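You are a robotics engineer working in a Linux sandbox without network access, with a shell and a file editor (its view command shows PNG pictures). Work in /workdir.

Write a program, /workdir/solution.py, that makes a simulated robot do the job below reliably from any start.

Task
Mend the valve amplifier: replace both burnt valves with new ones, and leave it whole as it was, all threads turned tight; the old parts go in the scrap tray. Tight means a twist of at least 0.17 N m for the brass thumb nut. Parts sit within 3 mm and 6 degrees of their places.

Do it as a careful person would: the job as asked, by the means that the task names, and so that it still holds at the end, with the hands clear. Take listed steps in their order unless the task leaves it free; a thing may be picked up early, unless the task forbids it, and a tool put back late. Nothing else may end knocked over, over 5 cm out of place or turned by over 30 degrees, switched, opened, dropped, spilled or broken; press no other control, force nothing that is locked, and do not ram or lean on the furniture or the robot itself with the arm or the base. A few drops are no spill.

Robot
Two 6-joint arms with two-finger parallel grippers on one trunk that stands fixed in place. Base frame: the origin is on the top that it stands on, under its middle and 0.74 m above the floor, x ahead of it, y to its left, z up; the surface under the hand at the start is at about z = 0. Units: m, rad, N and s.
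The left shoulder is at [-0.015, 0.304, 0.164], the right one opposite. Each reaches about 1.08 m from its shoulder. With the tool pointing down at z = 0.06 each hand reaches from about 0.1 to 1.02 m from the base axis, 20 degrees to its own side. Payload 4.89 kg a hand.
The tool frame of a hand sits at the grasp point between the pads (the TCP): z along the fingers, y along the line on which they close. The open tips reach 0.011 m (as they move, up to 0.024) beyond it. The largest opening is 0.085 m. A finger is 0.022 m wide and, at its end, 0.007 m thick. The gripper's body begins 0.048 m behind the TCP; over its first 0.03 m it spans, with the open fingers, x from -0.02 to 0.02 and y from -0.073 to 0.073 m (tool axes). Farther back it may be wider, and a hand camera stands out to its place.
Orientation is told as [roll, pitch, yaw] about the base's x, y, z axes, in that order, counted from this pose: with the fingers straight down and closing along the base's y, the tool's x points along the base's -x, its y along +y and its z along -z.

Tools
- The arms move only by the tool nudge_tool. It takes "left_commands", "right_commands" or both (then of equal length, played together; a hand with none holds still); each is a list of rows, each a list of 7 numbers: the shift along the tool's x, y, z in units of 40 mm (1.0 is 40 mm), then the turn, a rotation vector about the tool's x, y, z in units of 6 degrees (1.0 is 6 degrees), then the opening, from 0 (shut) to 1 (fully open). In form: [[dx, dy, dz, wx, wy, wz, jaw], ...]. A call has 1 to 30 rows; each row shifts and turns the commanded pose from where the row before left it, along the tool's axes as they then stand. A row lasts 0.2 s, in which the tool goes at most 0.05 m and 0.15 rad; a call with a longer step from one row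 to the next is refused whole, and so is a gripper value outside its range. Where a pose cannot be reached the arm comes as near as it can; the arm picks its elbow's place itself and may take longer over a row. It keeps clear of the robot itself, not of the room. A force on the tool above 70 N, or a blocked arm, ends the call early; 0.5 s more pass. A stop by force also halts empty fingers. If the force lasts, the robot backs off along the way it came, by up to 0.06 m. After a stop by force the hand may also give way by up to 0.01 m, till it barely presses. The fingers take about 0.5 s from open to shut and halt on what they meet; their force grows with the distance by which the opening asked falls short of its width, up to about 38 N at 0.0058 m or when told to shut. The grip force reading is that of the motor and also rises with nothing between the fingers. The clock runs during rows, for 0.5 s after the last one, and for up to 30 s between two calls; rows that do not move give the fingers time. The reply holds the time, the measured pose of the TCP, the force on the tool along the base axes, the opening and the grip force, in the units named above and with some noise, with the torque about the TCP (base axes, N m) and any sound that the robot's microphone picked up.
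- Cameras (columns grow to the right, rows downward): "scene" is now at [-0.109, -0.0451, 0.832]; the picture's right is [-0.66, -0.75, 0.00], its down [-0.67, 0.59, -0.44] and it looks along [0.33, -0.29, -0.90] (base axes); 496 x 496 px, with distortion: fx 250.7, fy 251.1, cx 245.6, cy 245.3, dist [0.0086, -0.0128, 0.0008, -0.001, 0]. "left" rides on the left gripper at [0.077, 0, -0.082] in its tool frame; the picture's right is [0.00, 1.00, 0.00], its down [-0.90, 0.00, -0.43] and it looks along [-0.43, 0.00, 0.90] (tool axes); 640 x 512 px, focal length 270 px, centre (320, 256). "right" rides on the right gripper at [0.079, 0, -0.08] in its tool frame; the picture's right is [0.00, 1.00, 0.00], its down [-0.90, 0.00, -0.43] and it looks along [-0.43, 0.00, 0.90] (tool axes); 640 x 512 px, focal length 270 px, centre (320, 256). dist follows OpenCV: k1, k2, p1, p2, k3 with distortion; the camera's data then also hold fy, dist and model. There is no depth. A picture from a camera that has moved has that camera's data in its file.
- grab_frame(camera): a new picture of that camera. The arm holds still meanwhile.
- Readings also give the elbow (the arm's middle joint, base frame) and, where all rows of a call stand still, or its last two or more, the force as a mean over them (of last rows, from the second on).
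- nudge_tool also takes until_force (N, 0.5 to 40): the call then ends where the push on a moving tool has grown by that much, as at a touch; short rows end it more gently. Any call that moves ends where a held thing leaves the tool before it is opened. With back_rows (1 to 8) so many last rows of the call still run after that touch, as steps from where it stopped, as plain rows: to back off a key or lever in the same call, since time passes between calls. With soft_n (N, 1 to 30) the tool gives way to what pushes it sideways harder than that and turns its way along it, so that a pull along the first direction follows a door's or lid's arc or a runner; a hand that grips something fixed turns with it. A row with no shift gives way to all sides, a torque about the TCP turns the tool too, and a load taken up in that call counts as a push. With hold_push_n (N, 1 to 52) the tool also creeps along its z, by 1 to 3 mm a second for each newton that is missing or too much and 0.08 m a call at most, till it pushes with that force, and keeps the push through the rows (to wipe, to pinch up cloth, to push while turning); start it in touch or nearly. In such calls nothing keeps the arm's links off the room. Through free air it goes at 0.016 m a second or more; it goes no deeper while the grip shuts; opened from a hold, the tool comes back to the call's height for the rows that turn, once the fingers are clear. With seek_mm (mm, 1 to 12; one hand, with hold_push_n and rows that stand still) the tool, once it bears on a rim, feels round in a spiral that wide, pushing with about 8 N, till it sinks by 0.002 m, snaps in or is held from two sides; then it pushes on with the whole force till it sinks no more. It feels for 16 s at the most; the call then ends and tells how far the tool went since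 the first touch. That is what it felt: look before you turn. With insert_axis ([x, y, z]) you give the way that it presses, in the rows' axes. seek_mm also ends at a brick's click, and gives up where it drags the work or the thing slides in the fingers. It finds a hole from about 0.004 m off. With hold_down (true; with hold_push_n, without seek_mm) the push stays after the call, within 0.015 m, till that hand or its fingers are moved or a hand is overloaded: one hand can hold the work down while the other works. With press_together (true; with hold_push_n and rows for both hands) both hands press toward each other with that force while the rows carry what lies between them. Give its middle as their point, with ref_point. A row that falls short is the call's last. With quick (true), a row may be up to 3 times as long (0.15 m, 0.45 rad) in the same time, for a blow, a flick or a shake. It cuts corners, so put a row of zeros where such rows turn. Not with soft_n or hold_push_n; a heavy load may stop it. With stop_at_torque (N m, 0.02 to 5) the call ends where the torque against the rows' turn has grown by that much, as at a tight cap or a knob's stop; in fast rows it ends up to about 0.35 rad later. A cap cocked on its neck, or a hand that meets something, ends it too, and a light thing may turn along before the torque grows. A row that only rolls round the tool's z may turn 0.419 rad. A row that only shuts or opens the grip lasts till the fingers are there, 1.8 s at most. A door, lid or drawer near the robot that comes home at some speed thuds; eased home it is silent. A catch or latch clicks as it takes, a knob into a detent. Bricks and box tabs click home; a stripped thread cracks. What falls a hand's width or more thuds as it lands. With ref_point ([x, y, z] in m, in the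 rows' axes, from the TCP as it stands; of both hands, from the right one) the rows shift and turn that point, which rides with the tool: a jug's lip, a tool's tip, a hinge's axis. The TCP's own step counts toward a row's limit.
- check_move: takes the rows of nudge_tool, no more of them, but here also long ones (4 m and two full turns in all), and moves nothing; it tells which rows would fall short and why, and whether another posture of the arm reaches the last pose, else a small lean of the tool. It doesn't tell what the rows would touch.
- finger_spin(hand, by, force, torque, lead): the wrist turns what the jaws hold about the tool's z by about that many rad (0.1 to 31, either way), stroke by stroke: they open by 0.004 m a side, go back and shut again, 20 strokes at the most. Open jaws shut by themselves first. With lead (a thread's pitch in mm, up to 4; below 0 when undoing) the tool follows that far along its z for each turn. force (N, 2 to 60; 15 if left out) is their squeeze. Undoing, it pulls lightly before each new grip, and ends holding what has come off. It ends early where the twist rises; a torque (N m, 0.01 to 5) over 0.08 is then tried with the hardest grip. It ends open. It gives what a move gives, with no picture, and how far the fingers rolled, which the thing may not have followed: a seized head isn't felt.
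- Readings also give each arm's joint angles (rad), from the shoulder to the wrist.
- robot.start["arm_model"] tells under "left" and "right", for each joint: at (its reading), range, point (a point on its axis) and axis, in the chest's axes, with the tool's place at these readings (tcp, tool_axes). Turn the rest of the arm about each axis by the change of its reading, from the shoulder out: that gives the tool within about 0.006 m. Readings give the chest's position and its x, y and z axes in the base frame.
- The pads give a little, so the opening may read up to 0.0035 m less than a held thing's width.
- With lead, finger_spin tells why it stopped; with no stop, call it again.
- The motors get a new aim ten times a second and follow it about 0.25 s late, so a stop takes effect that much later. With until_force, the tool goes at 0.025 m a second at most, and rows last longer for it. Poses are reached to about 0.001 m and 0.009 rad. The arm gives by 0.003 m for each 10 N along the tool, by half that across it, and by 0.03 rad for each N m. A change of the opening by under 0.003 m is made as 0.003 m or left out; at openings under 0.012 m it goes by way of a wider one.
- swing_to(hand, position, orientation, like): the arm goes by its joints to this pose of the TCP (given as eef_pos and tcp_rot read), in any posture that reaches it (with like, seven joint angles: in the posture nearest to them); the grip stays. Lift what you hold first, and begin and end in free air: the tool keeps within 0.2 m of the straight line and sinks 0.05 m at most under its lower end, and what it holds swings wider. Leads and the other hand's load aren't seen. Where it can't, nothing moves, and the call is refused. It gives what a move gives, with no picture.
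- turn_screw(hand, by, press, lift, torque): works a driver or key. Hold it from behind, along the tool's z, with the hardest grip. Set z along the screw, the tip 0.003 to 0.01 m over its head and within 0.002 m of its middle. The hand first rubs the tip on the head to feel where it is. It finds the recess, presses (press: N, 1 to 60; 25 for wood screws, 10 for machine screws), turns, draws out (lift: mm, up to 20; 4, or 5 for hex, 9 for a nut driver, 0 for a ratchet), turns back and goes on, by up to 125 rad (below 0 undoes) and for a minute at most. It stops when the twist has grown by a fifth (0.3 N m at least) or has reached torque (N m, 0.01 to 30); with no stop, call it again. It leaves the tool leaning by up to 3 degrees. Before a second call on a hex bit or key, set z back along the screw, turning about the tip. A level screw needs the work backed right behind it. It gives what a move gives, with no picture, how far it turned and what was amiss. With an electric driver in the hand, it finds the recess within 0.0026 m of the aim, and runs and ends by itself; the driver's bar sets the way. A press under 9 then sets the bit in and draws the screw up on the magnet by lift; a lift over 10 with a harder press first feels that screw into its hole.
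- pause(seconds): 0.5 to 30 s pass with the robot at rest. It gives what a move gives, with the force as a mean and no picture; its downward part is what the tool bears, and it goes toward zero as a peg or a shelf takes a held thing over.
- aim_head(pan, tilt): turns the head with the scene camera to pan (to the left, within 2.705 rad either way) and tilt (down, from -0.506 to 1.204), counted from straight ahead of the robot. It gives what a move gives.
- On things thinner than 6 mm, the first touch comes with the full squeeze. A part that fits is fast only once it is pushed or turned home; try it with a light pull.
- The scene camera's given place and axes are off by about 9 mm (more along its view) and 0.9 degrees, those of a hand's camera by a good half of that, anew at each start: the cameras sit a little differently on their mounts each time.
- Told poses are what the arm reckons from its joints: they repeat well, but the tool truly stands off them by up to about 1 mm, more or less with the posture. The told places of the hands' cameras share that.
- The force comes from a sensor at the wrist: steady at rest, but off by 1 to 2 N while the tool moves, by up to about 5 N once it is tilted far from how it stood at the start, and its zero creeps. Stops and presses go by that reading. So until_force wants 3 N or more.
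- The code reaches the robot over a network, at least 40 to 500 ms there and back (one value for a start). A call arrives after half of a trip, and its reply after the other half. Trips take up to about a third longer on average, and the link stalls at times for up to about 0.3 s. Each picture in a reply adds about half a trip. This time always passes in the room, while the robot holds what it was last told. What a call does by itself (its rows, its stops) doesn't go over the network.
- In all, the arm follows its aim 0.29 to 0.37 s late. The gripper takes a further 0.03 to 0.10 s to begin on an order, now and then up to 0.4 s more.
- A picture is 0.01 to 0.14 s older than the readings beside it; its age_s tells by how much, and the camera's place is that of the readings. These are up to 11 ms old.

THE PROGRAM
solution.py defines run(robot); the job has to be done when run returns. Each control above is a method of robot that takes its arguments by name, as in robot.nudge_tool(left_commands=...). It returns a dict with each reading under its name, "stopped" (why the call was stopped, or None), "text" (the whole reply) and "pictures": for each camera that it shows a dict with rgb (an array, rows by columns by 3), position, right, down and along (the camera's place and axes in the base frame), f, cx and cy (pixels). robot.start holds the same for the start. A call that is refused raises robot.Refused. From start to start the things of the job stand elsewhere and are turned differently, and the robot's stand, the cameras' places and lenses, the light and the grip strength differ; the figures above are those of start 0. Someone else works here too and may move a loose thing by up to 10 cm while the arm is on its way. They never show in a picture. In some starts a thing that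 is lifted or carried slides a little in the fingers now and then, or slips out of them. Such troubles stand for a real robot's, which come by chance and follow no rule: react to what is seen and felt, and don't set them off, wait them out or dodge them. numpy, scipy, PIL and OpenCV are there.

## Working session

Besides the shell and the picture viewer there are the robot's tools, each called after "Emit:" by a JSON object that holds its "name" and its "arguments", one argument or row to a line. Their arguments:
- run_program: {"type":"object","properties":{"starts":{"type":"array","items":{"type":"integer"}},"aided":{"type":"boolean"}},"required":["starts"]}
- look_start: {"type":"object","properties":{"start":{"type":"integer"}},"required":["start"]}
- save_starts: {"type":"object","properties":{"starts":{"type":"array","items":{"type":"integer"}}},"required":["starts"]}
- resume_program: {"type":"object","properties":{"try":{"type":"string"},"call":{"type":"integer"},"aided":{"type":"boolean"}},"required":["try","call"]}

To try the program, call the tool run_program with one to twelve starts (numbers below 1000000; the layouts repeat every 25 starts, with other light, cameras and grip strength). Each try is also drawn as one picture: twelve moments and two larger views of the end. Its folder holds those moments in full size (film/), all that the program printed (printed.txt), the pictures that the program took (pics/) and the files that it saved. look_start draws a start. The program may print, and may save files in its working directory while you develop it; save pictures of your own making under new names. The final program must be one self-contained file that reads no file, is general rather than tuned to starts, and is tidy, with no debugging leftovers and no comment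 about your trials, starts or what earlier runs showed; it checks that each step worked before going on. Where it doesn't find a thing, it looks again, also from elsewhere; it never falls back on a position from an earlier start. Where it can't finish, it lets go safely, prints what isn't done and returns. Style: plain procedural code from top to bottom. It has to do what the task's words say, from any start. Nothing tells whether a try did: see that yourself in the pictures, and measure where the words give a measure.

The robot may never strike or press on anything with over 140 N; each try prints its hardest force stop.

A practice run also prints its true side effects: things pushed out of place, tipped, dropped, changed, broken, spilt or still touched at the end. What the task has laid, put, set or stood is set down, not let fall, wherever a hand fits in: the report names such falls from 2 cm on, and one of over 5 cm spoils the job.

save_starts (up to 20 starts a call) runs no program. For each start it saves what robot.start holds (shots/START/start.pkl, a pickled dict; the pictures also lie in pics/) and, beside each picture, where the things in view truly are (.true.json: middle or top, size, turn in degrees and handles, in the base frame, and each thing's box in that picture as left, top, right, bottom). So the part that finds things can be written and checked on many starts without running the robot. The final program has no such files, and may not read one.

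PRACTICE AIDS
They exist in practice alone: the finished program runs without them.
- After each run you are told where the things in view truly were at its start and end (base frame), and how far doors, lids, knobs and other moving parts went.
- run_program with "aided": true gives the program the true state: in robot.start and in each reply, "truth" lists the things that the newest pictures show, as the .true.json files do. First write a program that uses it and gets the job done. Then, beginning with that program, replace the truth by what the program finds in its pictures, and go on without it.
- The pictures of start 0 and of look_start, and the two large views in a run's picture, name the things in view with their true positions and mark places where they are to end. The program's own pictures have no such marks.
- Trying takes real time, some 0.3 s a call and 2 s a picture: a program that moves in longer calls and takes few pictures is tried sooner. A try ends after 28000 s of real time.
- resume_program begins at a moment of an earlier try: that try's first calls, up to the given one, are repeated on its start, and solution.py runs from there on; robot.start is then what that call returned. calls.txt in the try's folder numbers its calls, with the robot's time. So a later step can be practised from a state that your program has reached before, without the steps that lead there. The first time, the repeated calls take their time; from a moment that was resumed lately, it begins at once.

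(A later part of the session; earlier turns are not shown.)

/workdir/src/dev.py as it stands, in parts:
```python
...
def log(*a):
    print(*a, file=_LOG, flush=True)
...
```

```bash
cd /workdir && grep -n "==" runs/018_start6/log.txt | head -40; echo; awk '/== tighten_nut/{f=1} f' runs/018_start6/log.txt | cut -c1-420
```

```text
2:== get_ready () cpu 0
82:== undo_nut ('nut 0',) cpu 17
101:== undo_nut ('nut 1',) cpu 18
121:== set_aside ('cage', 0.13) cpu 19
139:== set_aside ('bar', 0.05) cpu 22
157:== burnt_valves () cpu 22
162:== scrap ('valve 0',) cpu 23
181:== scrap ('valve 2',) cpu 23
201:== stand_back () cpu 24
204:== plug_in ('spare 0', 'valve 0') cpu 24
264:== plug_in ('spare 1', 'valve 2') cpu 27
346:== stand_back () cpu 32
349:== refit ('bar', 0.06, 0.029) cpu 32
391:== refit ('cage', 0.13, 0.012) cpu 34
420:== tighten_nut ('nut 0',) cpu 35
450:== tighten_nut ('nut 1',) cpu 36

== tighten_nut ('nut 0',) cpu 35
301 tighten_nut/take/close_in/travel nudge_ 19  t=1052.6 r p=[0.1103, -0.0399, 0.0921] rpy=[-0.002, 0.002, -2.874] F=[0.1, 0.0, -0.3] gap=0.0413  
302 tighten_nut/take/close_in/look nudge_ 2  t=1054.0 r p=[0.1103, -0.04, 0.0923] rpy=[-0.004, 0.002, -2.876] F=[0.0, 0.2, -0.5] gap=0.0413  
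303 tighten_nut/take/close_in/look PICTURE v050
     matches nut 0 [(0.71, [0.11, -0.042]), (0.65, [0.109, -0.041])]
     fit tighten_nut/take/close_in/locate/measure share 0.98 n 44 moved mm [-0.3 -1.5  0. ] deg [0. 0. 0.] at [ 0.11   -0.0403  0.    ] -165.0
     fit tighten_nut/take/close_in/locate/measure share 0.98 n 44 moved mm [-1.5 -0.3  0. ] deg [0. 0. 0.] at [ 0.11   -0.0403  0.    ] -165.0
304 tighten_nut/take/close_in/slide nudge_ 1  t=1056.0 r p=[0.1097, -0.0408, 0.0869] rpy=[-0.002, 0.002, -2.876] F=[-0.3, 0.2, -0.7] gap=0.0413  
305 tighten_nut/take/close_in/slide nudge_ 12 {'until_force': 6} t=1059.4 r p=[0.1098, -0.0407, 0.0267] rpy=[0.003, -0.003, -2.876] F=[0.0, 0.0, -0.4] gap=0.0413  
306 tighten_nut/take/set_jaws nudge_ 1  t=1060.9 r p=[0.1098, -0.0408, 0.0266] rpy=[0.003, -0.003, -2.876] F=[0.1, 0.0, -0.3] gap=0.0248  
307 tighten_nut/take/rise/slide nudge_ 7  t=1063.3 r p=[0.11, -0.0404, 0.0473] rpy=[0.003, -0.003, -2.876] F=[-0.1, 0.3, -1.5] gap=0.0248  
308 tighten_nut/take/rise/slide nudge_ 3  t=1065.0 r p=[0.1096, -0.0408, 0.0772] rpy=[0.003, -0.003, -2.876] F=[-0.1, 0.2, -1.9] gap=0.0248  
309 tighten_nut/line_up/carry/travel nudge_ 25  t=1071.0 r p=[0.1964, -0.1128, 0.2259] rpy=[-0.005, -0.005, 0.932] F=[-0.3, 0.4, -1.3] gap=0.0248  
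310 tighten_nut/line_up/look nudge_ 2  t=1072.5 r p=[0.1963, -0.1127, 0.2259] rpy=[-0.005, -0.003, 0.932] F=[0.1, 0.2, -1.3] gap=0.0248  
311 tighten_nut/line_up/look PICTURE v051
     fit tighten_nut/line_up/locate/measure share 0.97 n 114 moved mm [0.2 0.4 0. ] deg [0.  0.  0.2] at [ 0.1889 -0.1901  0.    ] -96.4
     fit tighten_nut/line_up/measure_held share 0.91 n 33 moved mm [ 0.9  0.1 -0.4] deg [ 0.1  0.6 -0. ] at [ 0.1969 -0.112   0.1985] 53.4
312 tighten_nut/line_up/slide nudge_ 1 {'until_force': 6} t=1074.6 r p=[0.1972, -0.1131, 0.2287] rpy=[0.005, -0.011, 0.932] F=[-0.3, 0.2, -1.4] gap=0.0248  
     fit tighten_nut/line_up/measure_held share 0.85 n 33 moved mm [-0.5  0.6 -2.7] deg [0.1 0.6 0.1] at [ 0.1969 -0.1121  0.1986] 53.5
313 tighten_nut/line_up/slide nudge_ 4 {'until_force': 6} t=1076.5 r p=[0.1972, -0.1135, 0.2087] rpy=[-0.002, -0.021, 0.932] F=[0.0, 0.1, -0.8] gap=0.0248  
314 tighten_nut/line_up/look nudge_ 2  t=1077.9 r p=[0.1972, -0.1135, 0.2087] rpy=[-0.002, -0.021, 0.932] F=[-0.2, 0.2, -0.5] gap=0.0248  
315 tighten_nut/line_up/look PICTURE v052
     fit tighten_nut/line_up/measure share 0.94 n 109 moved mm [-0.2 -0.3  0. ] deg [0. 0. 0.] at [ 0.1886 -0.1899  0.    ] -96.4
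     fit tighten_nut/line_up/measure_held share 0.97 n 33 moved mm [ 0.9 -0.   2.1] deg [ 0.1 -0.1 -0. ] at [ 0.1978 -0.1117  0.1808] 53.4
316 tighten_nut/seat_on/slide nudge_ 2  t=1080.2 r p=[0.1969, -0.1141, 0.2044] rpy=[-0.003, -0.021, 0.932] F=[0.1, 0.0, -0.8] gap=0.0248  
317 tighten_nut/seat_on/lower/slide nudge_ 1 {'until_force': 6} t=1081.4 r p=[0.1968, -0.1142, 0.2034] rpy=[-0.014, -0.014, 0.942] F=[-0.1, -0.1, -0.6] gap=0.0248  
318 tighten_nut/seat_on/lower/slide nudge_ 21 {'until_force': 4} t=1084.2 r p=[0.1965, -0.1142, 0.1974] rpy=[-0.012, -0.014, 0.941] F=[0.2, 0.4, 0.0] gap=0.0248 stopped in row 9 (right hand): the force on the tool changed by as much as was asked; the commanded pose now lies on the row's line, as far along as the tool got 
319 tighten_nut/spin finger 0 {'hand': 'right', 'by': 31.0, 'lead': 1.0, 'torque': 0.25} t=1146.6 r p=[0.1971, -0.1127, 0.1967] rpy=[0.024, 0.015, -1.873] F=[0.1, 0.1, -1.2] gap=0.0376  {'fingers rolled': 18.5, 'strokes': 7}
320 tighten_nut/spin finger 0 {'hand': 'right', 'by': 31.0, 'lead': 1.0, 'torque': 0.25} t=1149.4 r p=[0.1958, -0.112, 0.1995] rpy=[0.024, 0.015, -1.871] F=[0.1, 0.0, 0.0] gap=0.0 the jaws are shut, and hold nothing 
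321 tighten_nut/rise/slide nudge_ 6  t=1151.7 r p=[0.1958, -0.113, 0.2644] rpy=[0.024, 0.015, -1.871] F=[0.0, 0.2, -0.9] gap=0.0399  
== tighten_nut ('nut 1',) cpu 36
322 tighten_nut/take/close_in/travel nudge_ 24  t=1157.6 r p=[0.1596, -0.01, 0.0917] rpy=[0.0, -0.002, 1.049] F=[-0.2, 0.2, -0.9] gap=0.0399  
323 tighten_nut/take/close_in/look nudge_ 2  t=1159.0 r p=[0.1596, -0.01, 0.0917] rpy=[0.0, -0.002, 1.047] F=[-0.2, 0.0, -0.6] gap=0.0399  
324 tighten_nut/take/close_in/look PICTURE v053
     matches nut 1 [(0.85, [0.159, -0.008])]
     fit tighten_nut/take/close_in/locate/measure share 0.98 n 44 moved mm [-0.9  1.   0. ] deg [0. 0. 0.] at [ 0.1608 -0.0088  0.    ] -150.0
325 tighten_nut/take/close_in/slide nudge_ 1  t=1161.0 r p=[0.161, -0.0088, 0.087] rpy=[0.0, -0.002, 1.047] F=[-0.1, 0.2, -0.6] gap=0.0399  
326 tighten_nut/take/close_in/slide nudge_ 13 {'until_force': 6} t=1164.7 r p=[0.1606, -0.0085, 0.0275] rpy=[0.0, -0.002, 1.047] F=[0.4, 0.2, -0.6] gap=0.0399  
327 tighten_nut/take/set_jaws nudge_ 1  t=1166.1 r p=[0.1606, -0.0086, 0.0275] rpy=[0.0, -0.002, 1.047] F=[-0.1, -0.2, 0.1] gap=0.0248  
328 tighten_nut/take/rise/slide nudge_ 7  t=1168.5 r p=[0.1607, -0.0088, 0.0475] rpy=[0.0, -0.002, 1.047] F=[0.0, 0.1, -1.5] gap=0.0248  
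329 tighten_nut/take/rise/slide nudge_ 3  t=1170.2 r p=[0.1604, -0.0091, 0.0777] rpy=[0.0, 0.005, 1.047] F=[-0.2, 0.3, -1.6] gap=0.0248  
330 tighten_nut/line_up/carry/travel nudge_ 15  t=1174.3 r p=[0.1813, -0.267, 0.2252] rpy=[0.005, 0.004, -0.105] F=[0.4, 0.4, -1.3] gap=0.0248  
331 tighten_nut/line_up/look nudge_ 2  t=1175.7 r p=[0.1815, -0.2669, 0.2253] rpy=[0.005, 0.004, -0.105] F=[0.2, 0.4, -1.1] gap=0.0248  
332 tighten_nut/line_up/look PICTURE v054
     fit tighten_nut/line_up/locate/measure share 0.96 n 133 moved mm [-0. -0.  0.] deg [ 0.   0.  -0.1] at [ 0.1886 -0.1898  0.    ] -96.5
     fit tighten_nut/line_up/measure_held share 0.97 n 33 moved mm [ 0.3 -0.3 -0.6] deg [ 0.5 -0.7  0. ] at [ 0.1813 -0.2663  0.1977] 144.0
333 tighten_nut/line_up/slide nudge_ 1 {'until_force': 6} t=1177.8 r p=[0.1798, -0.2681, 0.2287] rpy=[-0.002, -0.014, -0.113] F=[0.2, 0.5, -1.5] gap=0.0248  
     fit tighten_nut/line_up/measure_held share 0.88 n 32 moved mm [ 0.8 -1.1 -1.9] deg [ 0.6 -1.4  0. ] at [ 0.18   -0.2664  0.1992] 143.5
334 tighten_nut/line_up/slide nudge_ 5 {'until_force': 6} t=1179.9 r p=[0.1792, -0.269, 0.2084] rpy=[-0.002, -0.04, -0.113] F=[-0.4, 0.3, -0.8] gap=0.0248  
335 tighten_nut/line_up/look nudge_ 2  t=1181.3 r p=[0.1793, -0.2689, 0.2087] rpy=[-0.002, -0.04, -0.113] F=[-0.3, 0.0, -0.9] gap=0.0248  
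336 tighten_nut/line_up/look PICTURE v055
     fit tighten_nut/line_up/measure share 0.94 n 131 moved mm [-0.  -0.1  0. ] deg [ 0.  0. -0.] at [ 0.1884 -0.1898  0.    ] -96.5
     fit tighten_nut/line_up/measure_held share 0.94 n 33 moved mm [-0.6  1.2  1.4] deg [ 0.3  1.1 -0. ] at [ 0.1801 -0.2687  0.1806] 143.5
337 tighten_nut/seat_on/slide nudge_ 2  t=1183.6 r p=[0.1787, -0.2678, 0.204] rpy=[0.011, -0.026, -0.115] F=[-0.2, 0.0, -0.9] gap=0.0248  
338 tighten_nut/seat_on/lower/slide nudge_ 1 {'until_force': 6} t=1184.9 r p=[0.1787, -0.2679, 0.204] rpy=[0.011, -0.026, -0.115] F=[-0.2, 0.1, -0.7] gap=0.0248  
339 tighten_nut/seat_on/lower/slide nudge_ 21 {'until_force': 4} t=1188.4 r p=[0.1791, -0.2677, 0.1927] rpy=[0.009, -0.026, -0.115] F=[-0.1, 0.2, 0.1] gap=0.0248 stopped in row 13 (right hand): the force on the tool changed by as much as was asked; the commanded pose now lies on the row's line, as far along as the tool got 
340 tighten_nut/spin finger 0 {'hand': 'right', 'by': 31.0, 'lead': 1.0, 'torque': 0.25} t=1251.5 r p=[0.1779, -0.2678, 0.1899] rpy=[0.022, 0.026, -2.567] F=[-0.2, 0.1, -1.2] gap=0.038  {'fingers rolled': 18.151, 'strokes': 7}
341 tighten_nut/spin finger 0 {'hand': 'right', 'by': 31.0, 'lead': 1.0, 'torque': 0.25} t=1312.2 r p=[0.1777, -0.2679, 0.1871] rpy=[0.026, 0.024, -2.569] F=[-0.1, 0.3, -1.0] gap=0.0373  {'fingers rolled': 15.708, 'strokes': 6}
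342 tighten_nut/spin finger 0 {'hand': 'right', 'by': 31.0, 'lead': 1.0, 'torque': 0.25} t=1346.5 r p=[0.1789, -0.267, 0.1862] rpy=[-0.023, -0.028, 0.216] F=[-0.1, 0.2, -0.5] gap=0.0363 the twist at the wrist rose to the torque asked for {'fingers rolled': 4.259, 'strokes': 4}
343 tighten_nut/rise/slide nudge_ 6  t=1348.7 r p=[0.1784, -0.2671, 0.2509] rpy=[-0.023, -0.029, 0.216] F=[0.1, 0.1, -1.2] gap=0.0403  
344 rise/slide nudge_ 2  t=1350.2 r p=[0.178, -0.2671, 0.3011] rpy=[-0.023, -0.029, 0.216] F=[0.0, 0.4, -1.5] gap=0.0403  
END cpu 37
```

```bash
cd /workdir && cat > tmp/lg.sh <<'EOF'
#!/bin/bash
# lg.sh run from-pattern nth [to-pattern]
f=runs/$1/log.txt
sed -n "$2,$3p" $f | sed -e 's/stopped in row \([0-9]*\) (right hand): the force on the tool changed by as much as was asked.*/TOUCH row \1/' -e 's/nudge_ //' -e "s/{'until_force': \([0-9.]*\)}/uf\1/" -e 's/ deg / /' -e 's/moved mm //' -e 's/  */ /g' | grep -v '/look [0-9]* t=' | cut -c1-${4:-260}
EOF
chmod +x tmp/lg.sh; for s in 1 14 15 3 0 8 9; do echo start $s; grep -n "==" runs/018_start$s/log.txt | cut -c1-70 | tr '\n' ';'; echo; done
```

```text
start 1
2:== get_ready () cpu 0;85:== undo_nut ('nut 0',) cpu 20;104:== undo_nut ('nut 1',) cpu 21;123:== set_aside ('cage', 0.13) cpu 22;142:== set_aside ('bar', 0.05) cpu 23;160:== burnt_valves () cpu 24;165:== scrap ('valve 0',) cpu 24;184:== scrap ('valve 2',) cpu 25;204:== stand_back () cpu 26;207:== plug_in ('spare 0', 'valve 0') cpu 26;348:== plug_in ('spare 1', 'valve 2') cpu 31;434:== stand_back () cpu 39;437:== refit ('bar', 0.06, 0.029) cpu 39;567:== refit ('cage', 0.13, 0.012) cpu 43;595:== tighten_nut ('nut 0',) cpu 45;645:== tighten_nut ('nut 1',) cpu 46;
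start 14
2:== get_ready () cpu 0;85:== undo_nut ('nut 0',) cpu 16;105:== undo_nut ('nut 1',) cpu 17;124:== set_aside ('cage', 0.13) cpu 18;143:== set_aside ('bar', 0.05) cpu 19;162:== burnt_valves () cpu 20;167:== scrap ('valve 0',) cpu 21;188:== scrap ('valve 2',) cpu 22;208:== stand_back () cpu 23;211:== plug_in ('spare 0', 'valve 0') cpu 23;275:== plug_in ('spare 1', 'valve 2') cpu 26;339:== stand_back () cpu 28;342:== refit ('bar', 0.06, 0.029) cpu 28;396:== refit ('cage', 0.13, 0.012) cpu 30;424:== tighten_nut ('nut 0',) cpu 31;511:== tighten_nut ('nut 1',) cpu 34;
start 15
2:== get_ready () cpu 1;121:== undo_nut ('nut 0',) cpu 92;141:== undo_nut ('nut 1',) cpu 93;160:== set_aside ('cage', 0.13) cpu 95;178:== set_aside ('bar', 0.05) cpu 96;196:== burnt_valves () cpu 97;201:== scrap ('valve 0',) cpu 97;220:== scrap ('valve 2',) cpu 98;239:== stand_back () cpu 99;242:== plug_in ('spare 0', 'valve 0') cpu 99;340:== plug_in ('spare 1', 'valve 2') cpu 107;414:== RECOVER <run_path>.Trouble: the fingers did not get round the s;496:== RECOVER <run_path>.Trouble: the fingers did not get round the s;558:== stand_back () cpu 125;561:== refit ('bar', 0.06, 0.029) cpu 125;680:== RECOVER <run_path>.Trouble: the bar does not go into its place;790:== RECOVER <run_path>.Trouble: the bar does not go into its place;
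start 3
2:== get_ready () cpu 0;79:== undo_nut ('nut 0',) cpu 18;99:== undo_nut ('nut 1',) cpu 19;119:== set_aside ('cage', 0.13) cpu 20;138:== set_aside ('bar', 0.05) cpu 23;156:== burnt_valves () cpu 24;161:== scrap ('valve 0',) cpu 24;180:== scrap ('valve 2',) cpu 25;200:== stand_back () cpu 26;203:== plug_in ('spare 0', 'valve 0') cpu 26;266:== plug_in ('spare 1', 'valve 2') cpu 29;327:== RECOVER <run_path>.Trouble: the fingers did not get round the s;389:== RECOVER <run_path>.Trouble: the fingers did not get round the s;
start 0
2:== get_ready () cpu 0;120:== RECOVER <run_path>.Trouble: the amplifier did not slide to wher;260:== RECOVER <run_path>.Trouble: the amplifier did not slide to wher;333:== undo_nut ('nut 0',) cpu 88;352:== undo_nut ('nut 1',) cpu 89;372:== set_aside ('cage', 0.13) cpu 90;390:== set_aside ('bar', 0.05) cpu 91;400:== RECOVER <run_path>.Trouble: the bar has slipped out of the fing;403:== RECOVER <run_path>.Trouble: the hand cannot get at the bar;
start 8
2:== get_ready () cpu 0;142:== RECOVER <run_path>.Trouble: the amplifier did not slide to wher;200:== undo_nut ('nut 0',) cpu 27;219:== undo_nut ('nut 1',) cpu 28;239:== set_aside ('cage', 0.13) cpu 29;257:== set_aside ('bar', 0.05) cpu 31;275:== burnt_valves () cpu 32;280:== scrap ('valve 0',) cpu 32;300:== scrap ('valve 2',) cpu 33;321:== stand_back () cpu 34;324:== plug_in ('spare 0', 'valve 0') cpu 34;382:== plug_in ('spare 1', 'valve 2') cpu 36;443:== stand_back () cpu 38;446:== refit ('bar', 0.06, 0.029) cpu 38;476:== refit ('cage', 0.13, 0.012) cpu 39;513:== tighten_nut ('nut 0',) cpu 41;543:== tighten_nut ('nut 1',) cpu 42;
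start 9
2:== get_ready () cpu 0;82:== undo_nut ('nut 0',) cpu 17;101:== undo_nut ('nut 1',) cpu 18;122:== set_aside ('cage', 0.13) cpu 19;141:== set_aside ('bar', 0.05) cpu 20;159:== burnt_valves () cpu 21;164:== scrap ('valve 0',) cpu 21;184:== scrap ('valve 2',) cpu 22;204:== stand_back () cpu 23;207:== plug_in ('spare 0', 'valve 0') cpu 23;266:== plug_in ('spare 1', 'valve 2') cpu 25;327:== stand_back () cpu 28;330:== refit ('bar', 0.06, 0.029) cpu 28;359:== refit ('cage', 0.13, 0.012) cpu 29;428:== tighten_nut ('nut 0',) cpu 31;483:== RECOVER <run_path>.Trouble: the fingers did not get round the n;540:== RECOVER <run_path>.Trouble: the fingers did not get round the n;
```

```bash
cd /workdir && tmp/lg.sh 018_start14 211 338 230
```

```text
== plug_in ('spare 0', 'valve 0') cpu 23
149 plug_in/take/close_in/travel 25 t=726.0 r p=[0.1259, -0.7673, 0.0923] rpy=[-0.002, 0.148, -2.812] F=[0.8, -0.4, 0.6] gap=0.0396 
151 plug_in/take/close_in/look PICTURE v029
 matches holder [(0.83, [0.26, -0.741]), (0.69, [0.261, -0.715])]
 fit plug_in/take/close_in/locate/measure share 0.40 n 43 [0.7 4.5 0. ] [ 0. 0. -2.1] at [ 0.2659 -0.7142 0. ] -76.4
 fit plug_in/take/close_in/locate/measure share 0.38 n 47 [0.8 2. 0. ] [0. 0. 3.8] at [ 0.2606 -0.743 0. ] -126.2
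 matches spare 0 [(0.93, [0.188, -0.747]), (0.53, [0.127, -0.786]), (0.53, [0.123, -0.74])]
 fit plug_in/take/close_in/locate/measure share 0.77 n 86 [ 0. -1.3 -2. ] [0.3 0. 0. ] at [ 0.189 -0.7452 0.0175] 20.2
 fit plug_in/take/close_in/locate/measure share 0.48 n 84 [ 0. -5.8 7.1] [-9.2 -0. 0. ] at [ 0.1099 -0.7819 0.0171] -159.8
 fit plug_in/take/close_in/locate/measure share 0.25 n 83 [ 0. 0.9 -0.7] [-3.5 0. -0. ] at [ 0.1243 -0.7395 0.0174] 98.4
152 plug_in/take/close_in/slide 1 t=730.4 r p=[0.1244, -0.7683, 0.0873] rpy=[-0.003, 0.148, -2.793] F=[0.5, -0.3, 0.5] gap=0.0396 
153 plug_in/take/close_in/slide 13 uf6 t=734.1 r p=[0.1329, -0.7658, 0.0277] rpy=[-0.003, 0.148, -2.793] F=[0.3, -0.3, 0.5] gap=0.0396 
154 plug_in/take/set_jaws 1 t=735.5 r p=[0.1328, -0.7659, 0.0279] rpy=[-0.002, 0.148, -2.793] F=[0.5, -0.3, 0.6] gap=0.0272 
155 plug_in/take/rise/slide 7 t=737.9 r p=[0.133, -0.7656, 0.0476] rpy=[-0.002, 0.148, -2.793] F=[0.6, -0.4, -0.2] gap=0.0272 
156 plug_in/take/rise/slide 4 t=739.8 r p=[0.133, -0.7653, 0.088] rpy=[-0.002, 0.148, -2.793] F=[0.4, -0.7, -0.2] gap=0.0272 
157 plug_in/hand_over/slide_left 1 t=741.0 l p=[0.2869, 0.0376, 0.3599] rpy=[1.569, 0.005, -2.569] F=[0.3, 0.0, 2.7] gap=0.0504 
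158 plug_in/hand_over/carry/travel 30 t=748.1 r p=[0.3419, -0.0963, 0.3546] rpy=[-0.602, 0.129, -2.655] F=[-0.2, 0.5, -0.1] gap=0.0272 
159 plug_in/hand_over/carry/travel 2 t=749.6 r p=[0.3064, -0.0667, 0.3701] rpy=[-0.628, 0.082, -2.634] F=[-0.2, 0.2, -0.4] gap=0.0272 
161 plug_in/hand_over/look PICTURE v030
 fit plug_in/hand_over/measure_held share 0.64 n 74 [-0.1 0.2 -2.5] [-0.3 0.8 0. ] at [ 0.355 -0.0274 0.3597] 121.3
162 plug_in/hand_over/slide 1 t=753.0 r p=[0.304, -0.0686, 0.3708] rpy=[-0.628, 0.075, -2.633] F=[-0.5, 0.3, -0.3] gap=0.0272 
163 plug_in/hand_over/slide_left 5 t=755.1 l p=[0.3296, -0.0307, 0.3601] rpy=[1.576, -0.003, -2.578] F=[-0.6, 0.3, 2.1] gap=0.0504 
164 plug_in/hand_over 2 t=757.1 l p=[0.3293, -0.0306, 0.3601] rpy=[1.573, 0.0, -2.571] F=[-1.7, -1.8, 2.3] gap=0.0316 
165 plug_in/hand_over/release/set_jaws 1 t=758.6 r p=[0.3039, -0.0685, 0.3707] rpy=[-0.633, 0.073, -2.627] F=[-0.3, 0.5, 0.1] gap=0.0444 
166 plug_in/hand_over/release/slide 6 t=760.8 r p=[0.3198, -0.1045, 0.423] rpy=[-0.633, 0.075, -2.627] F=[-0.5, 0.5, -0.1] gap=0.0444 
167 plug_in/hand_over/slide 2 t=762.3 r p=[0.3314, -0.1312, 0.4628] rpy=[-0.632, 0.07, -2.63] F=[-0.4, 0.5, 0.0] gap=0.0444 
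168 plug_in/take_back/slide_left 12 t=765.7 l p=[0.3298, -0.0303, 0.36] rpy=[1.572, 1.328, -2.565] F=[-0.6, 0.4, 2.0] gap=0.0316 
169 plug_in/take_back/travel 15 t=769.8 r p=[0.3856, -0.0995, 0.3963] rpy=[-0.248, -0.002, -0.995] F=[0.7, -0.2, -0.1] gap=0.0444 
171 plug_in/take_back/look PICTURE v031
 fit plug_in/take_back/measure_pins share 0.85 n 96 [ 0.1 -0.7 0.7] [ 0.1 -0.2 0.3] at [ 0.3392 -0.0368 0.3778] -72.0
172 plug_in/take_back/slide_left 25 t=778.0 l p=[0.3297, -0.0302, 0.3599] rpy=[0.146, -1.567, -1.148] F=[-0.3, 0.5, 1.5] gap=0.0316 
173 plug_in/take_back/travel 30 t=785.2 r p=[0.3708, -0.2286, 0.5046] rpy=[0.01, -0.011, 2.686] F=[0.8, -0.1, -0.2] gap=0.0444 
174 plug_in/take_back/travel 9 t=788.1 r p=[0.3348, -0.0386, 0.4564] rpy=[-0.007, 0.0, 2.405] F=[0.8, -0.7, 0.1] gap=0.0444 
176 plug_in/take_back/look PICTURE v032
 fit plug_in/take_back/measure share 0.85 n 34 [ 0.1 -0.1 0.1] [0. 0. 0.] at [ 0.3355 -0.0389 0.3416] 137.9
177 plug_in/take_back/slide 1 t=791.6 r p=[0.3352, -0.0394, 0.452] rpy=[-0.005, 0.0, 2.405] F=[0.4, -0.1, 0.1] gap=0.0444 
178 plug_in/take_back/slide 9 uf6 t=794.4 r p=[0.3354, -0.0394, 0.4111] rpy=[-0.005, 0.0, 2.405] F=[0.5, -0.4, 0.1] gap=0.0444 
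179 plug_in/take_back/set_jaws 1 t=796.5 r p=[0.3354, -0.0394, 0.4115] rpy=[-0.005, 0.002, 2.405] F=[0.0, -0.7, 0.7] gap=0.0284 
180 plug_in/take_back 2 t=797.9 l p=[0.3298, -0.0301, 0.3599] rpy=[2.7, -1.566, 2.581] F=[-0.2, 0.0, 2.4] gap=0.0496 
181 plug_in/take_back/slide_left 4 t=799.7 l p=[0.2868, 0.037, 0.3599] rpy=[2.8, -1.565, 2.484] F=[0.0, 0.2, 2.3] gap=0.0496 
182 plug_in/line_up/carry/travel 30 t=807.0 r p=[0.3628, -0.4455, 0.2902] rpy=[0.002, 0.006, -0.993] F=[0.8, 0.0, 0.2] gap=0.028 
183 plug_in/line_up/carry/travel 7 t=809.4 r p=[0.3284, -0.4894, 0.2174] rpy=[0.002, 0.002, -1.607] F=[0.6, -0.4, 0.3] gap=0.028 
185 plug_in/line_up/look PICTURE v033
 fit plug_in/line_up/locate/measure share 1.00 n 132 [-0.3 -0.5 0. ] [ 0. 0. -0.1] at [ 0.3256 -0.533 0. ] -92.3
 fit plug_in/line_up/measure_held share 0.98 n 52 [-0.3 0.3 0.4] [-0.1 0.9 0. ] at [ 0.3287 -0.4894 0.1481] -91.9
186 plug_in/line_up/slide 1 uf6 t=813.0 r p=[0.3276, -0.4881, 0.2199] rpy=[0.003, -0.019, -1.614] F=[0.6, -0.2, -0.1] gap=0.028 
 fit plug_in/line_up/measure_held share 0.98 n 51 [ 0.2 0.9 -2.4] [0.4 0.1 0.1] at [ 0.3288 -0.4898 0.148 ] -92.3
187 plug_in/line_up/slide 14 uf6 t=816.9 r p=[0.3263, -0.488, 0.1525] rpy=[-0.005, -0.021, -1.615] F=[0.6, 0.0, 0.3] gap=0.028 
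189 plug_in/line_up/look PICTURE v034
 fit plug_in/line_up/measure share 0.95 n 83 [0.2 0.5 0. ] [0. 0. 0.1] at [ 0.3261 -0.5332 0. ] -92.2
 fit plug_in/line_up/measure_held share 0.98 n 45 [ 0.2 -0.5 1.9] [-0.5 0.3 -0. ] at [ 0.3268 -0.4895 0.0827] -92.4
190 plug_in/seat_on/slide 2 t=820.7 r p=[0.3269, -0.4875, 0.1472] rpy=[-0.005, -0.021, -1.615] F=[0.8, 0.0, 0.4] gap=0.028 
191 plug_in/seat_on/lower/slide 1 uf6 t=821.9 r p=[0.3273, -0.487, 0.146] rpy=[0.005, -0.024, -1.607] F=[0.6, -0.4, 0.2] gap=0.028 
192 plug_in/seat_on/lower/slide 23 uf4 t=824.9 r p=[0.3271, -0.4871, 0.1388] rpy=[0.005, -0.024, -1.607] F=[0.3, -0.4, 0.5] gap=0.028 TOUCH row 10
193 plug_in/slide 23 uf25 t=827.5 r p=[0.327, -0.487, 0.1387] rpy=[0.0, -0.021, -1.606] F=[1.3, -0.6, 0.3] gap=0.028 TOUCH row 9
194 plug_in/slide 1 t=828.8 r p=[0.327, -0.487, 0.1387] rpy=[-0.002, -0.021, -1.606] F=[1.1, -0.7, 0.5] gap=0.028 
195 plug_in/mount/release/set_jaws 1 t=830.2 r p=[0.327, -0.487, 0.1388] rpy=[-0.002, -0.021, -1.614] F=[0.8, -0.4, 0.1] gap=0.0444 
196 plug_in/mount/release/slide 6 t=832.5 r p=[0.3267, -0.4854, 0.2041] rpy=[0.0, -0.021, -1.614] F=[0.7, -0.4, -0.2] gap=0.0444 
== plug_in ('spare 1', 'valve 2') cpu 26
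197 plug_in/take/close_in/travel 14 t=836.5 r p=[0.3058, -0.8097, 0.0917] rpy=[0.0, 0.152, -2.623] F=[0.2, -0.8, 0.7] gap=0.0396 
199 plug_in/take/close_in/look PICTURE v035
 matches holder [(0.94, [0.264, -0.724]), (0.7, [0.276, -0.7])]
 fit plug_in/take/close_in/locate/measure share 1.00 n 88 [-0.3 2.3 0. ] [ 0. 0. -3.9] at [ 0.2667 -0.724 0. ] -91.7
 fit plug_in/take/close_in/locate/measure share 0.36 n 88 [-1.5 1.2 0. ] [ 0. 0. -4.4] at [ 0.2777 -0.6994 0. ] -136.7
 matches spare 1 [(0.88, [0.362, -0.779]), (0.59, [0.322, -0.737])]
 fit plug_in/take/close_in/locate/measure share 0.70 n 86 [-0. -1.8 -3. ] [1.3 0. 0. ] at [ 0.3642 -0.7762 0.0175] 27.8
 fit plug_in/take/close_in/locate/measure share 0.46 n 84 [0. 7.6 8.6] [7.6 0. 0. ] at [ 0.285 -0.8113 0.017 ] -152.2
 fit plug_in/take/close_in/locate/measure share 0.42 n 84 [ 0. -14.6 7.1] [-11.8 0. 0. ] at [ 0.3059 -0.7409 0.0171] 76.5
200 plug_in/take/close_in/slide 1 t=840.6 r p=[0.303, -0.807, 0.0875] rpy=[0.0, 0.152, -2.677] F=[0.4, -0.6, 0.5] gap=0.0396 
201 plug_in/take/close_in/slide 13 uf6 t=844.3 r p=[0.3105, -0.8028, 0.0276] rpy=[0.0, 0.152, -2.686] F=[0.5, -0.5, 0.5] gap=0.0396 
202 plug_in/take/set_jaws 1 t=845.7 r p=[0.3105, -0.8028, 0.0279] rpy=[0.0, 0.152, -2.686] F=[0.5, -0.6, 1.1] gap=0.0272 
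203 plug_in/take/rise/slide 7 t=848.2 r p=[0.3109, -0.803, 0.0478] rpy=[0.0, 0.15, -2.686] F=[0.3, -0.4, -0.3] gap=0.0272 
204 plug_in/take/rise/slide 4 t=850.0 r p=[0.3108, -0.8026, 0.0879] rpy=[0.0, 0.15, -2.686] F=[0.4, -0.8, 0.0] gap=0.0272 
205 plug_in/hand_over/slide_left 14 t=853.8 l p=[0.2867, 0.0369, 0.3602] rpy=[1.571, -0.002, -2.571] F=[0.5, 0.1, 1.7] gap=0.0496 
206 plug_in/hand_over/carry/travel 30 t=861.0 r p=[0.3275, -0.0838, 0.3646] rpy=[-0.609, 0.115, -2.639] F=[0.0, 0.1, -0.3] gap=0.0268 
207 plug_in/hand_over/carry/travel 1 t=862.3 r p=[0.3046, -0.0673, 0.3699] rpy=[-0.632, 0.085, -2.634] F=[-0.2, 0.4, -0.1] gap=0.0268 
209 plug_in/hand_over/look PICTURE v036
 fit plug_in/hand_over/measure_held share 0.66 n 71 [-0.8 0.1 -3. ] [0.1 0.8 0. ] at [ 0.3532 -0.0283 0.3602] 121.2
210 plug_in/hand_over/slide 1 t=865.8 r p=[0.3039, -0.0685, 0.3708] rpy=[-0.633, 0.07, -2.618] F=[-0.3, 0.5, -0.3] gap=0.0268 
211 plug_in/hand_over/slide_left 4 t=867.6 l p=[0.3302, -0.0301, 0.3594] rpy=[1.569, 0.005, -2.571] F=[-0.5, 0.6, 2.1] gap=0.0496 
212 plug_in/hand_over 2 t=869.7 l p=[0.3304, -0.0296, 0.3603] rpy=[1.571, -0.007, -2.573] F=[0.0, 1.9, 1.4] gap=0.032 
213 plug_in/hand_over/release/set_jaws 1 t=871.1 r p=[0.3041, -0.0686, 0.3704] rpy=[-0.635, 0.072, -2.623] F=[-0.2, 0.3, 0.0] gap=0.044 
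214 plug_in/hand_over/release/slide 6 t=873.3 r p=[0.32, -0.1036, 0.4226] rpy=[-0.635, 0.072, -2.623] F=[-0.4, 0.5, 0.2] gap=0.044 
215 plug_in/hand_over/slide 2 t=874.8 r p=[0.3316, -0.1306, 0.4624] rpy=[-0.635, 0.073, -2.625] F=[-0.4, 0.5, -0.1] gap=0.044 
216 plug_in/take_back/slide_left 12 t=878.2 l p=[0.3303, -0.0295, 0.3602] rpy=[1.578, 1.332, -2.566] F=[0.1, 0.1, 1.9] gap=0.0316 
217 plug_in/take_back/travel 15 t=882.3 r p=[0.3852, -0.0988, 0.3961] rpy=[-0.237, -0.005, -0.998] F=[1.0, 0.0, -0.1] gap=0.044 
219 plug_in/take_back/look PICTURE v037
 fit plug_in/take_back/measure_pins share 0.84 n 96 [-0.1 -0.6 1.5] [-1. 2.6 0.2] at [ 0.3398 -0.0357 0.3771] -67.7
220 plug_in/take_back/slide_left 25 t=890.5 l p=[0.3302, -0.0292, 0.3601] rpy=[1.457, -1.568, -2.449] F=[-0.1, 0.0, 1.9] gap=0.0312 
221 plug_in/take_back/travel 30 t=897.7 r p=[0.3727, -0.2286, 0.5077] rpy=[-0.003, -0.051, 2.639] F=[0.5, -0.1, -0.3] gap=0.044 
222 plug_in/take_back/travel 9 t=900.6 r p=[0.3398, -0.0399, 0.4575] rpy=[0.016, -0.038, 2.342] F=[1.0, -0.6, 0.2] gap=0.044 
224 plug_in/take_back/look PICTURE v038
 fit plug_in/take_back/measure share 0.83 n 36 [ 0.2 1.2 -0.2] [0. 0. 0.] at [ 0.3344 -0.0387 0.3425] 134.3
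225 plug_in/take_back/slide 1 t=904.1 r p=[0.3386, -0.0415, 0.4528] rpy=[0.012, -0.049, 2.342] F=[0.7, -0.1, 0.1] gap=0.044 
226 plug_in/take_back/slide 9 uf6 t=907.0 r p=[0.3371, -0.0401, 0.4125] rpy=[0.012, -0.049, 2.344] F=[0.6, 0.0, 0.1] gap=0.044 
227 plug_in/take_back/set_jaws 1 t=909.0 r p=[0.3372, -0.0401, 0.4127] rpy=[0.01, -0.049, 2.351] F=[0.6, -0.1, 1.6] gap=0.0284 
228 plug_in/take_back 2 t=910.5 l p=[0.3296, -0.0306, 0.3599] rpy=[-1.416, -1.566, 0.414] F=[0.7, 0.2, 1.7] gap=0.05 
229 plug_in/take_back/slide_left 5 t=912.7 l p=[0.2872, 0.0381, 0.3603] rpy=[1.709, -1.569, -2.711] F=[0.3, 0.3, 1.9] gap=0.05 
230 plug_in/line_up/carry/travel 30 t=919.8 r p=[0.381, -0.5217, 0.2551] rpy=[0.003, 0.0, -0.953] F=[0.7, -0.2, 0.0] gap=0.0284 
231 plug_in/line_up/carry/travel 6 t=922.0 r p=[0.3239, -0.5775, 0.2184] rpy=[-0.003, -0.004, -1.608] F=[1.2, 0.0, 0.0] gap=0.0284 
233 plug_in/line_up/look PICTURE v039
 fit plug_in/line_up/locate/measure share 0.92 n 163 [ 0.2 -0.1 0. ] [0. 0. 0.] at [ 0.326 -0.5334 0. ] -92.1
 fit plug_in/line_up/measure_held share 0.94 n 52 [ 0.2 -0.6 -1.4] [-0.7 0.7 0. ] at [ 0.3237 -0.5773 0.1467] -92.4
234 plug_in/line_up/slide 1 uf6 t=925.7 r p=[0.3242, -0.577, 0.2215] rpy=[0.014, -0.014, -1.597] F=[1.0, 0.0, 0.2] gap=0.0284 
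 fit plug_in/line_up/measure_held share 0.96 n 52 [-0.3 -1.3 -3. ] [-1.1 0.6 0. ] at [ 0.3237 -0.5773 0.1468] -91.9
235 plug_in/line_up/slide 14 uf6 t=929.6 r p=[0.3238, -0.577, 0.1544] rpy=[0.033, -0.028, -1.597] F=[1.0, -0.4, 0.5] gap=0.0284 
237 plug_in/line_up/look PICTURE v040
 fit plug_in/line_up/measure share 0.88 n 117 [0. 0.1 0. ] [ 0. 0. -0.] at [ 0.3261 -0.5335 0. ] -92.1
 fit plug_in/line_up/measure_held share 1.00 n 35 [1.4 1.3 2.1] [ 0.9 -0.9 0. ] at [ 0.3259 -0.5799 0.082 ] -91.8
238 plug_in/seat_on/slide 2 t=933.4 r p=[0.3241, -0.5759, 0.1497] rpy=[0.014, -0.009, -1.604] F=[0.9, -0.3, 0.4] gap=0.0284 
239 plug_in/seat_on/lower/slide 1 uf6 t=934.7 r p=[0.3242, -0.5759, 0.1483] rpy=[0.014, -0.009, -1.604] F=[0.7, -0.2, 0.5] gap=0.0284 
240 plug_in/seat_on/lower/slide 22 uf4 t=937.7 r p=[0.3236, -0.5764, 0.1409] rpy=[0.01, -0.011, -1.604] F=[0.2, -0.5, 0.6] gap=0.0284 TOUCH row 11
241 plug_in/slide 23 uf25 t=943.0 r p=[0.3237, -0.5767, 0.1297] rpy=[0.011, -0.016, -1.588] F=[1.1, -1.0, 1.3] gap=0.0284 TOUCH row 22
242 plug_in/slide 1 t=944.3 r p=[0.3235, -0.5766, 0.1297] rpy=[0.012, -0.019, -1.595] F=[-0.5, -4.6, 0.0] gap=0.0284 
243 plug_in/mount/release/set_jaws 1 t=946.1 r p=[0.3236, -0.5766, 0.1296] rpy=[0.012, -0.019, -1.597] F=[0.9, -0.2, 0.1] gap=0.0448 
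244 plug_in/mount/release/slide 6 t=948.4 r p=[0.3229, -0.5747, 0.1948] rpy=[0.019, -0.014, -1.607] F=[0.9, -0.4, -0.1] gap=0.0448 
```

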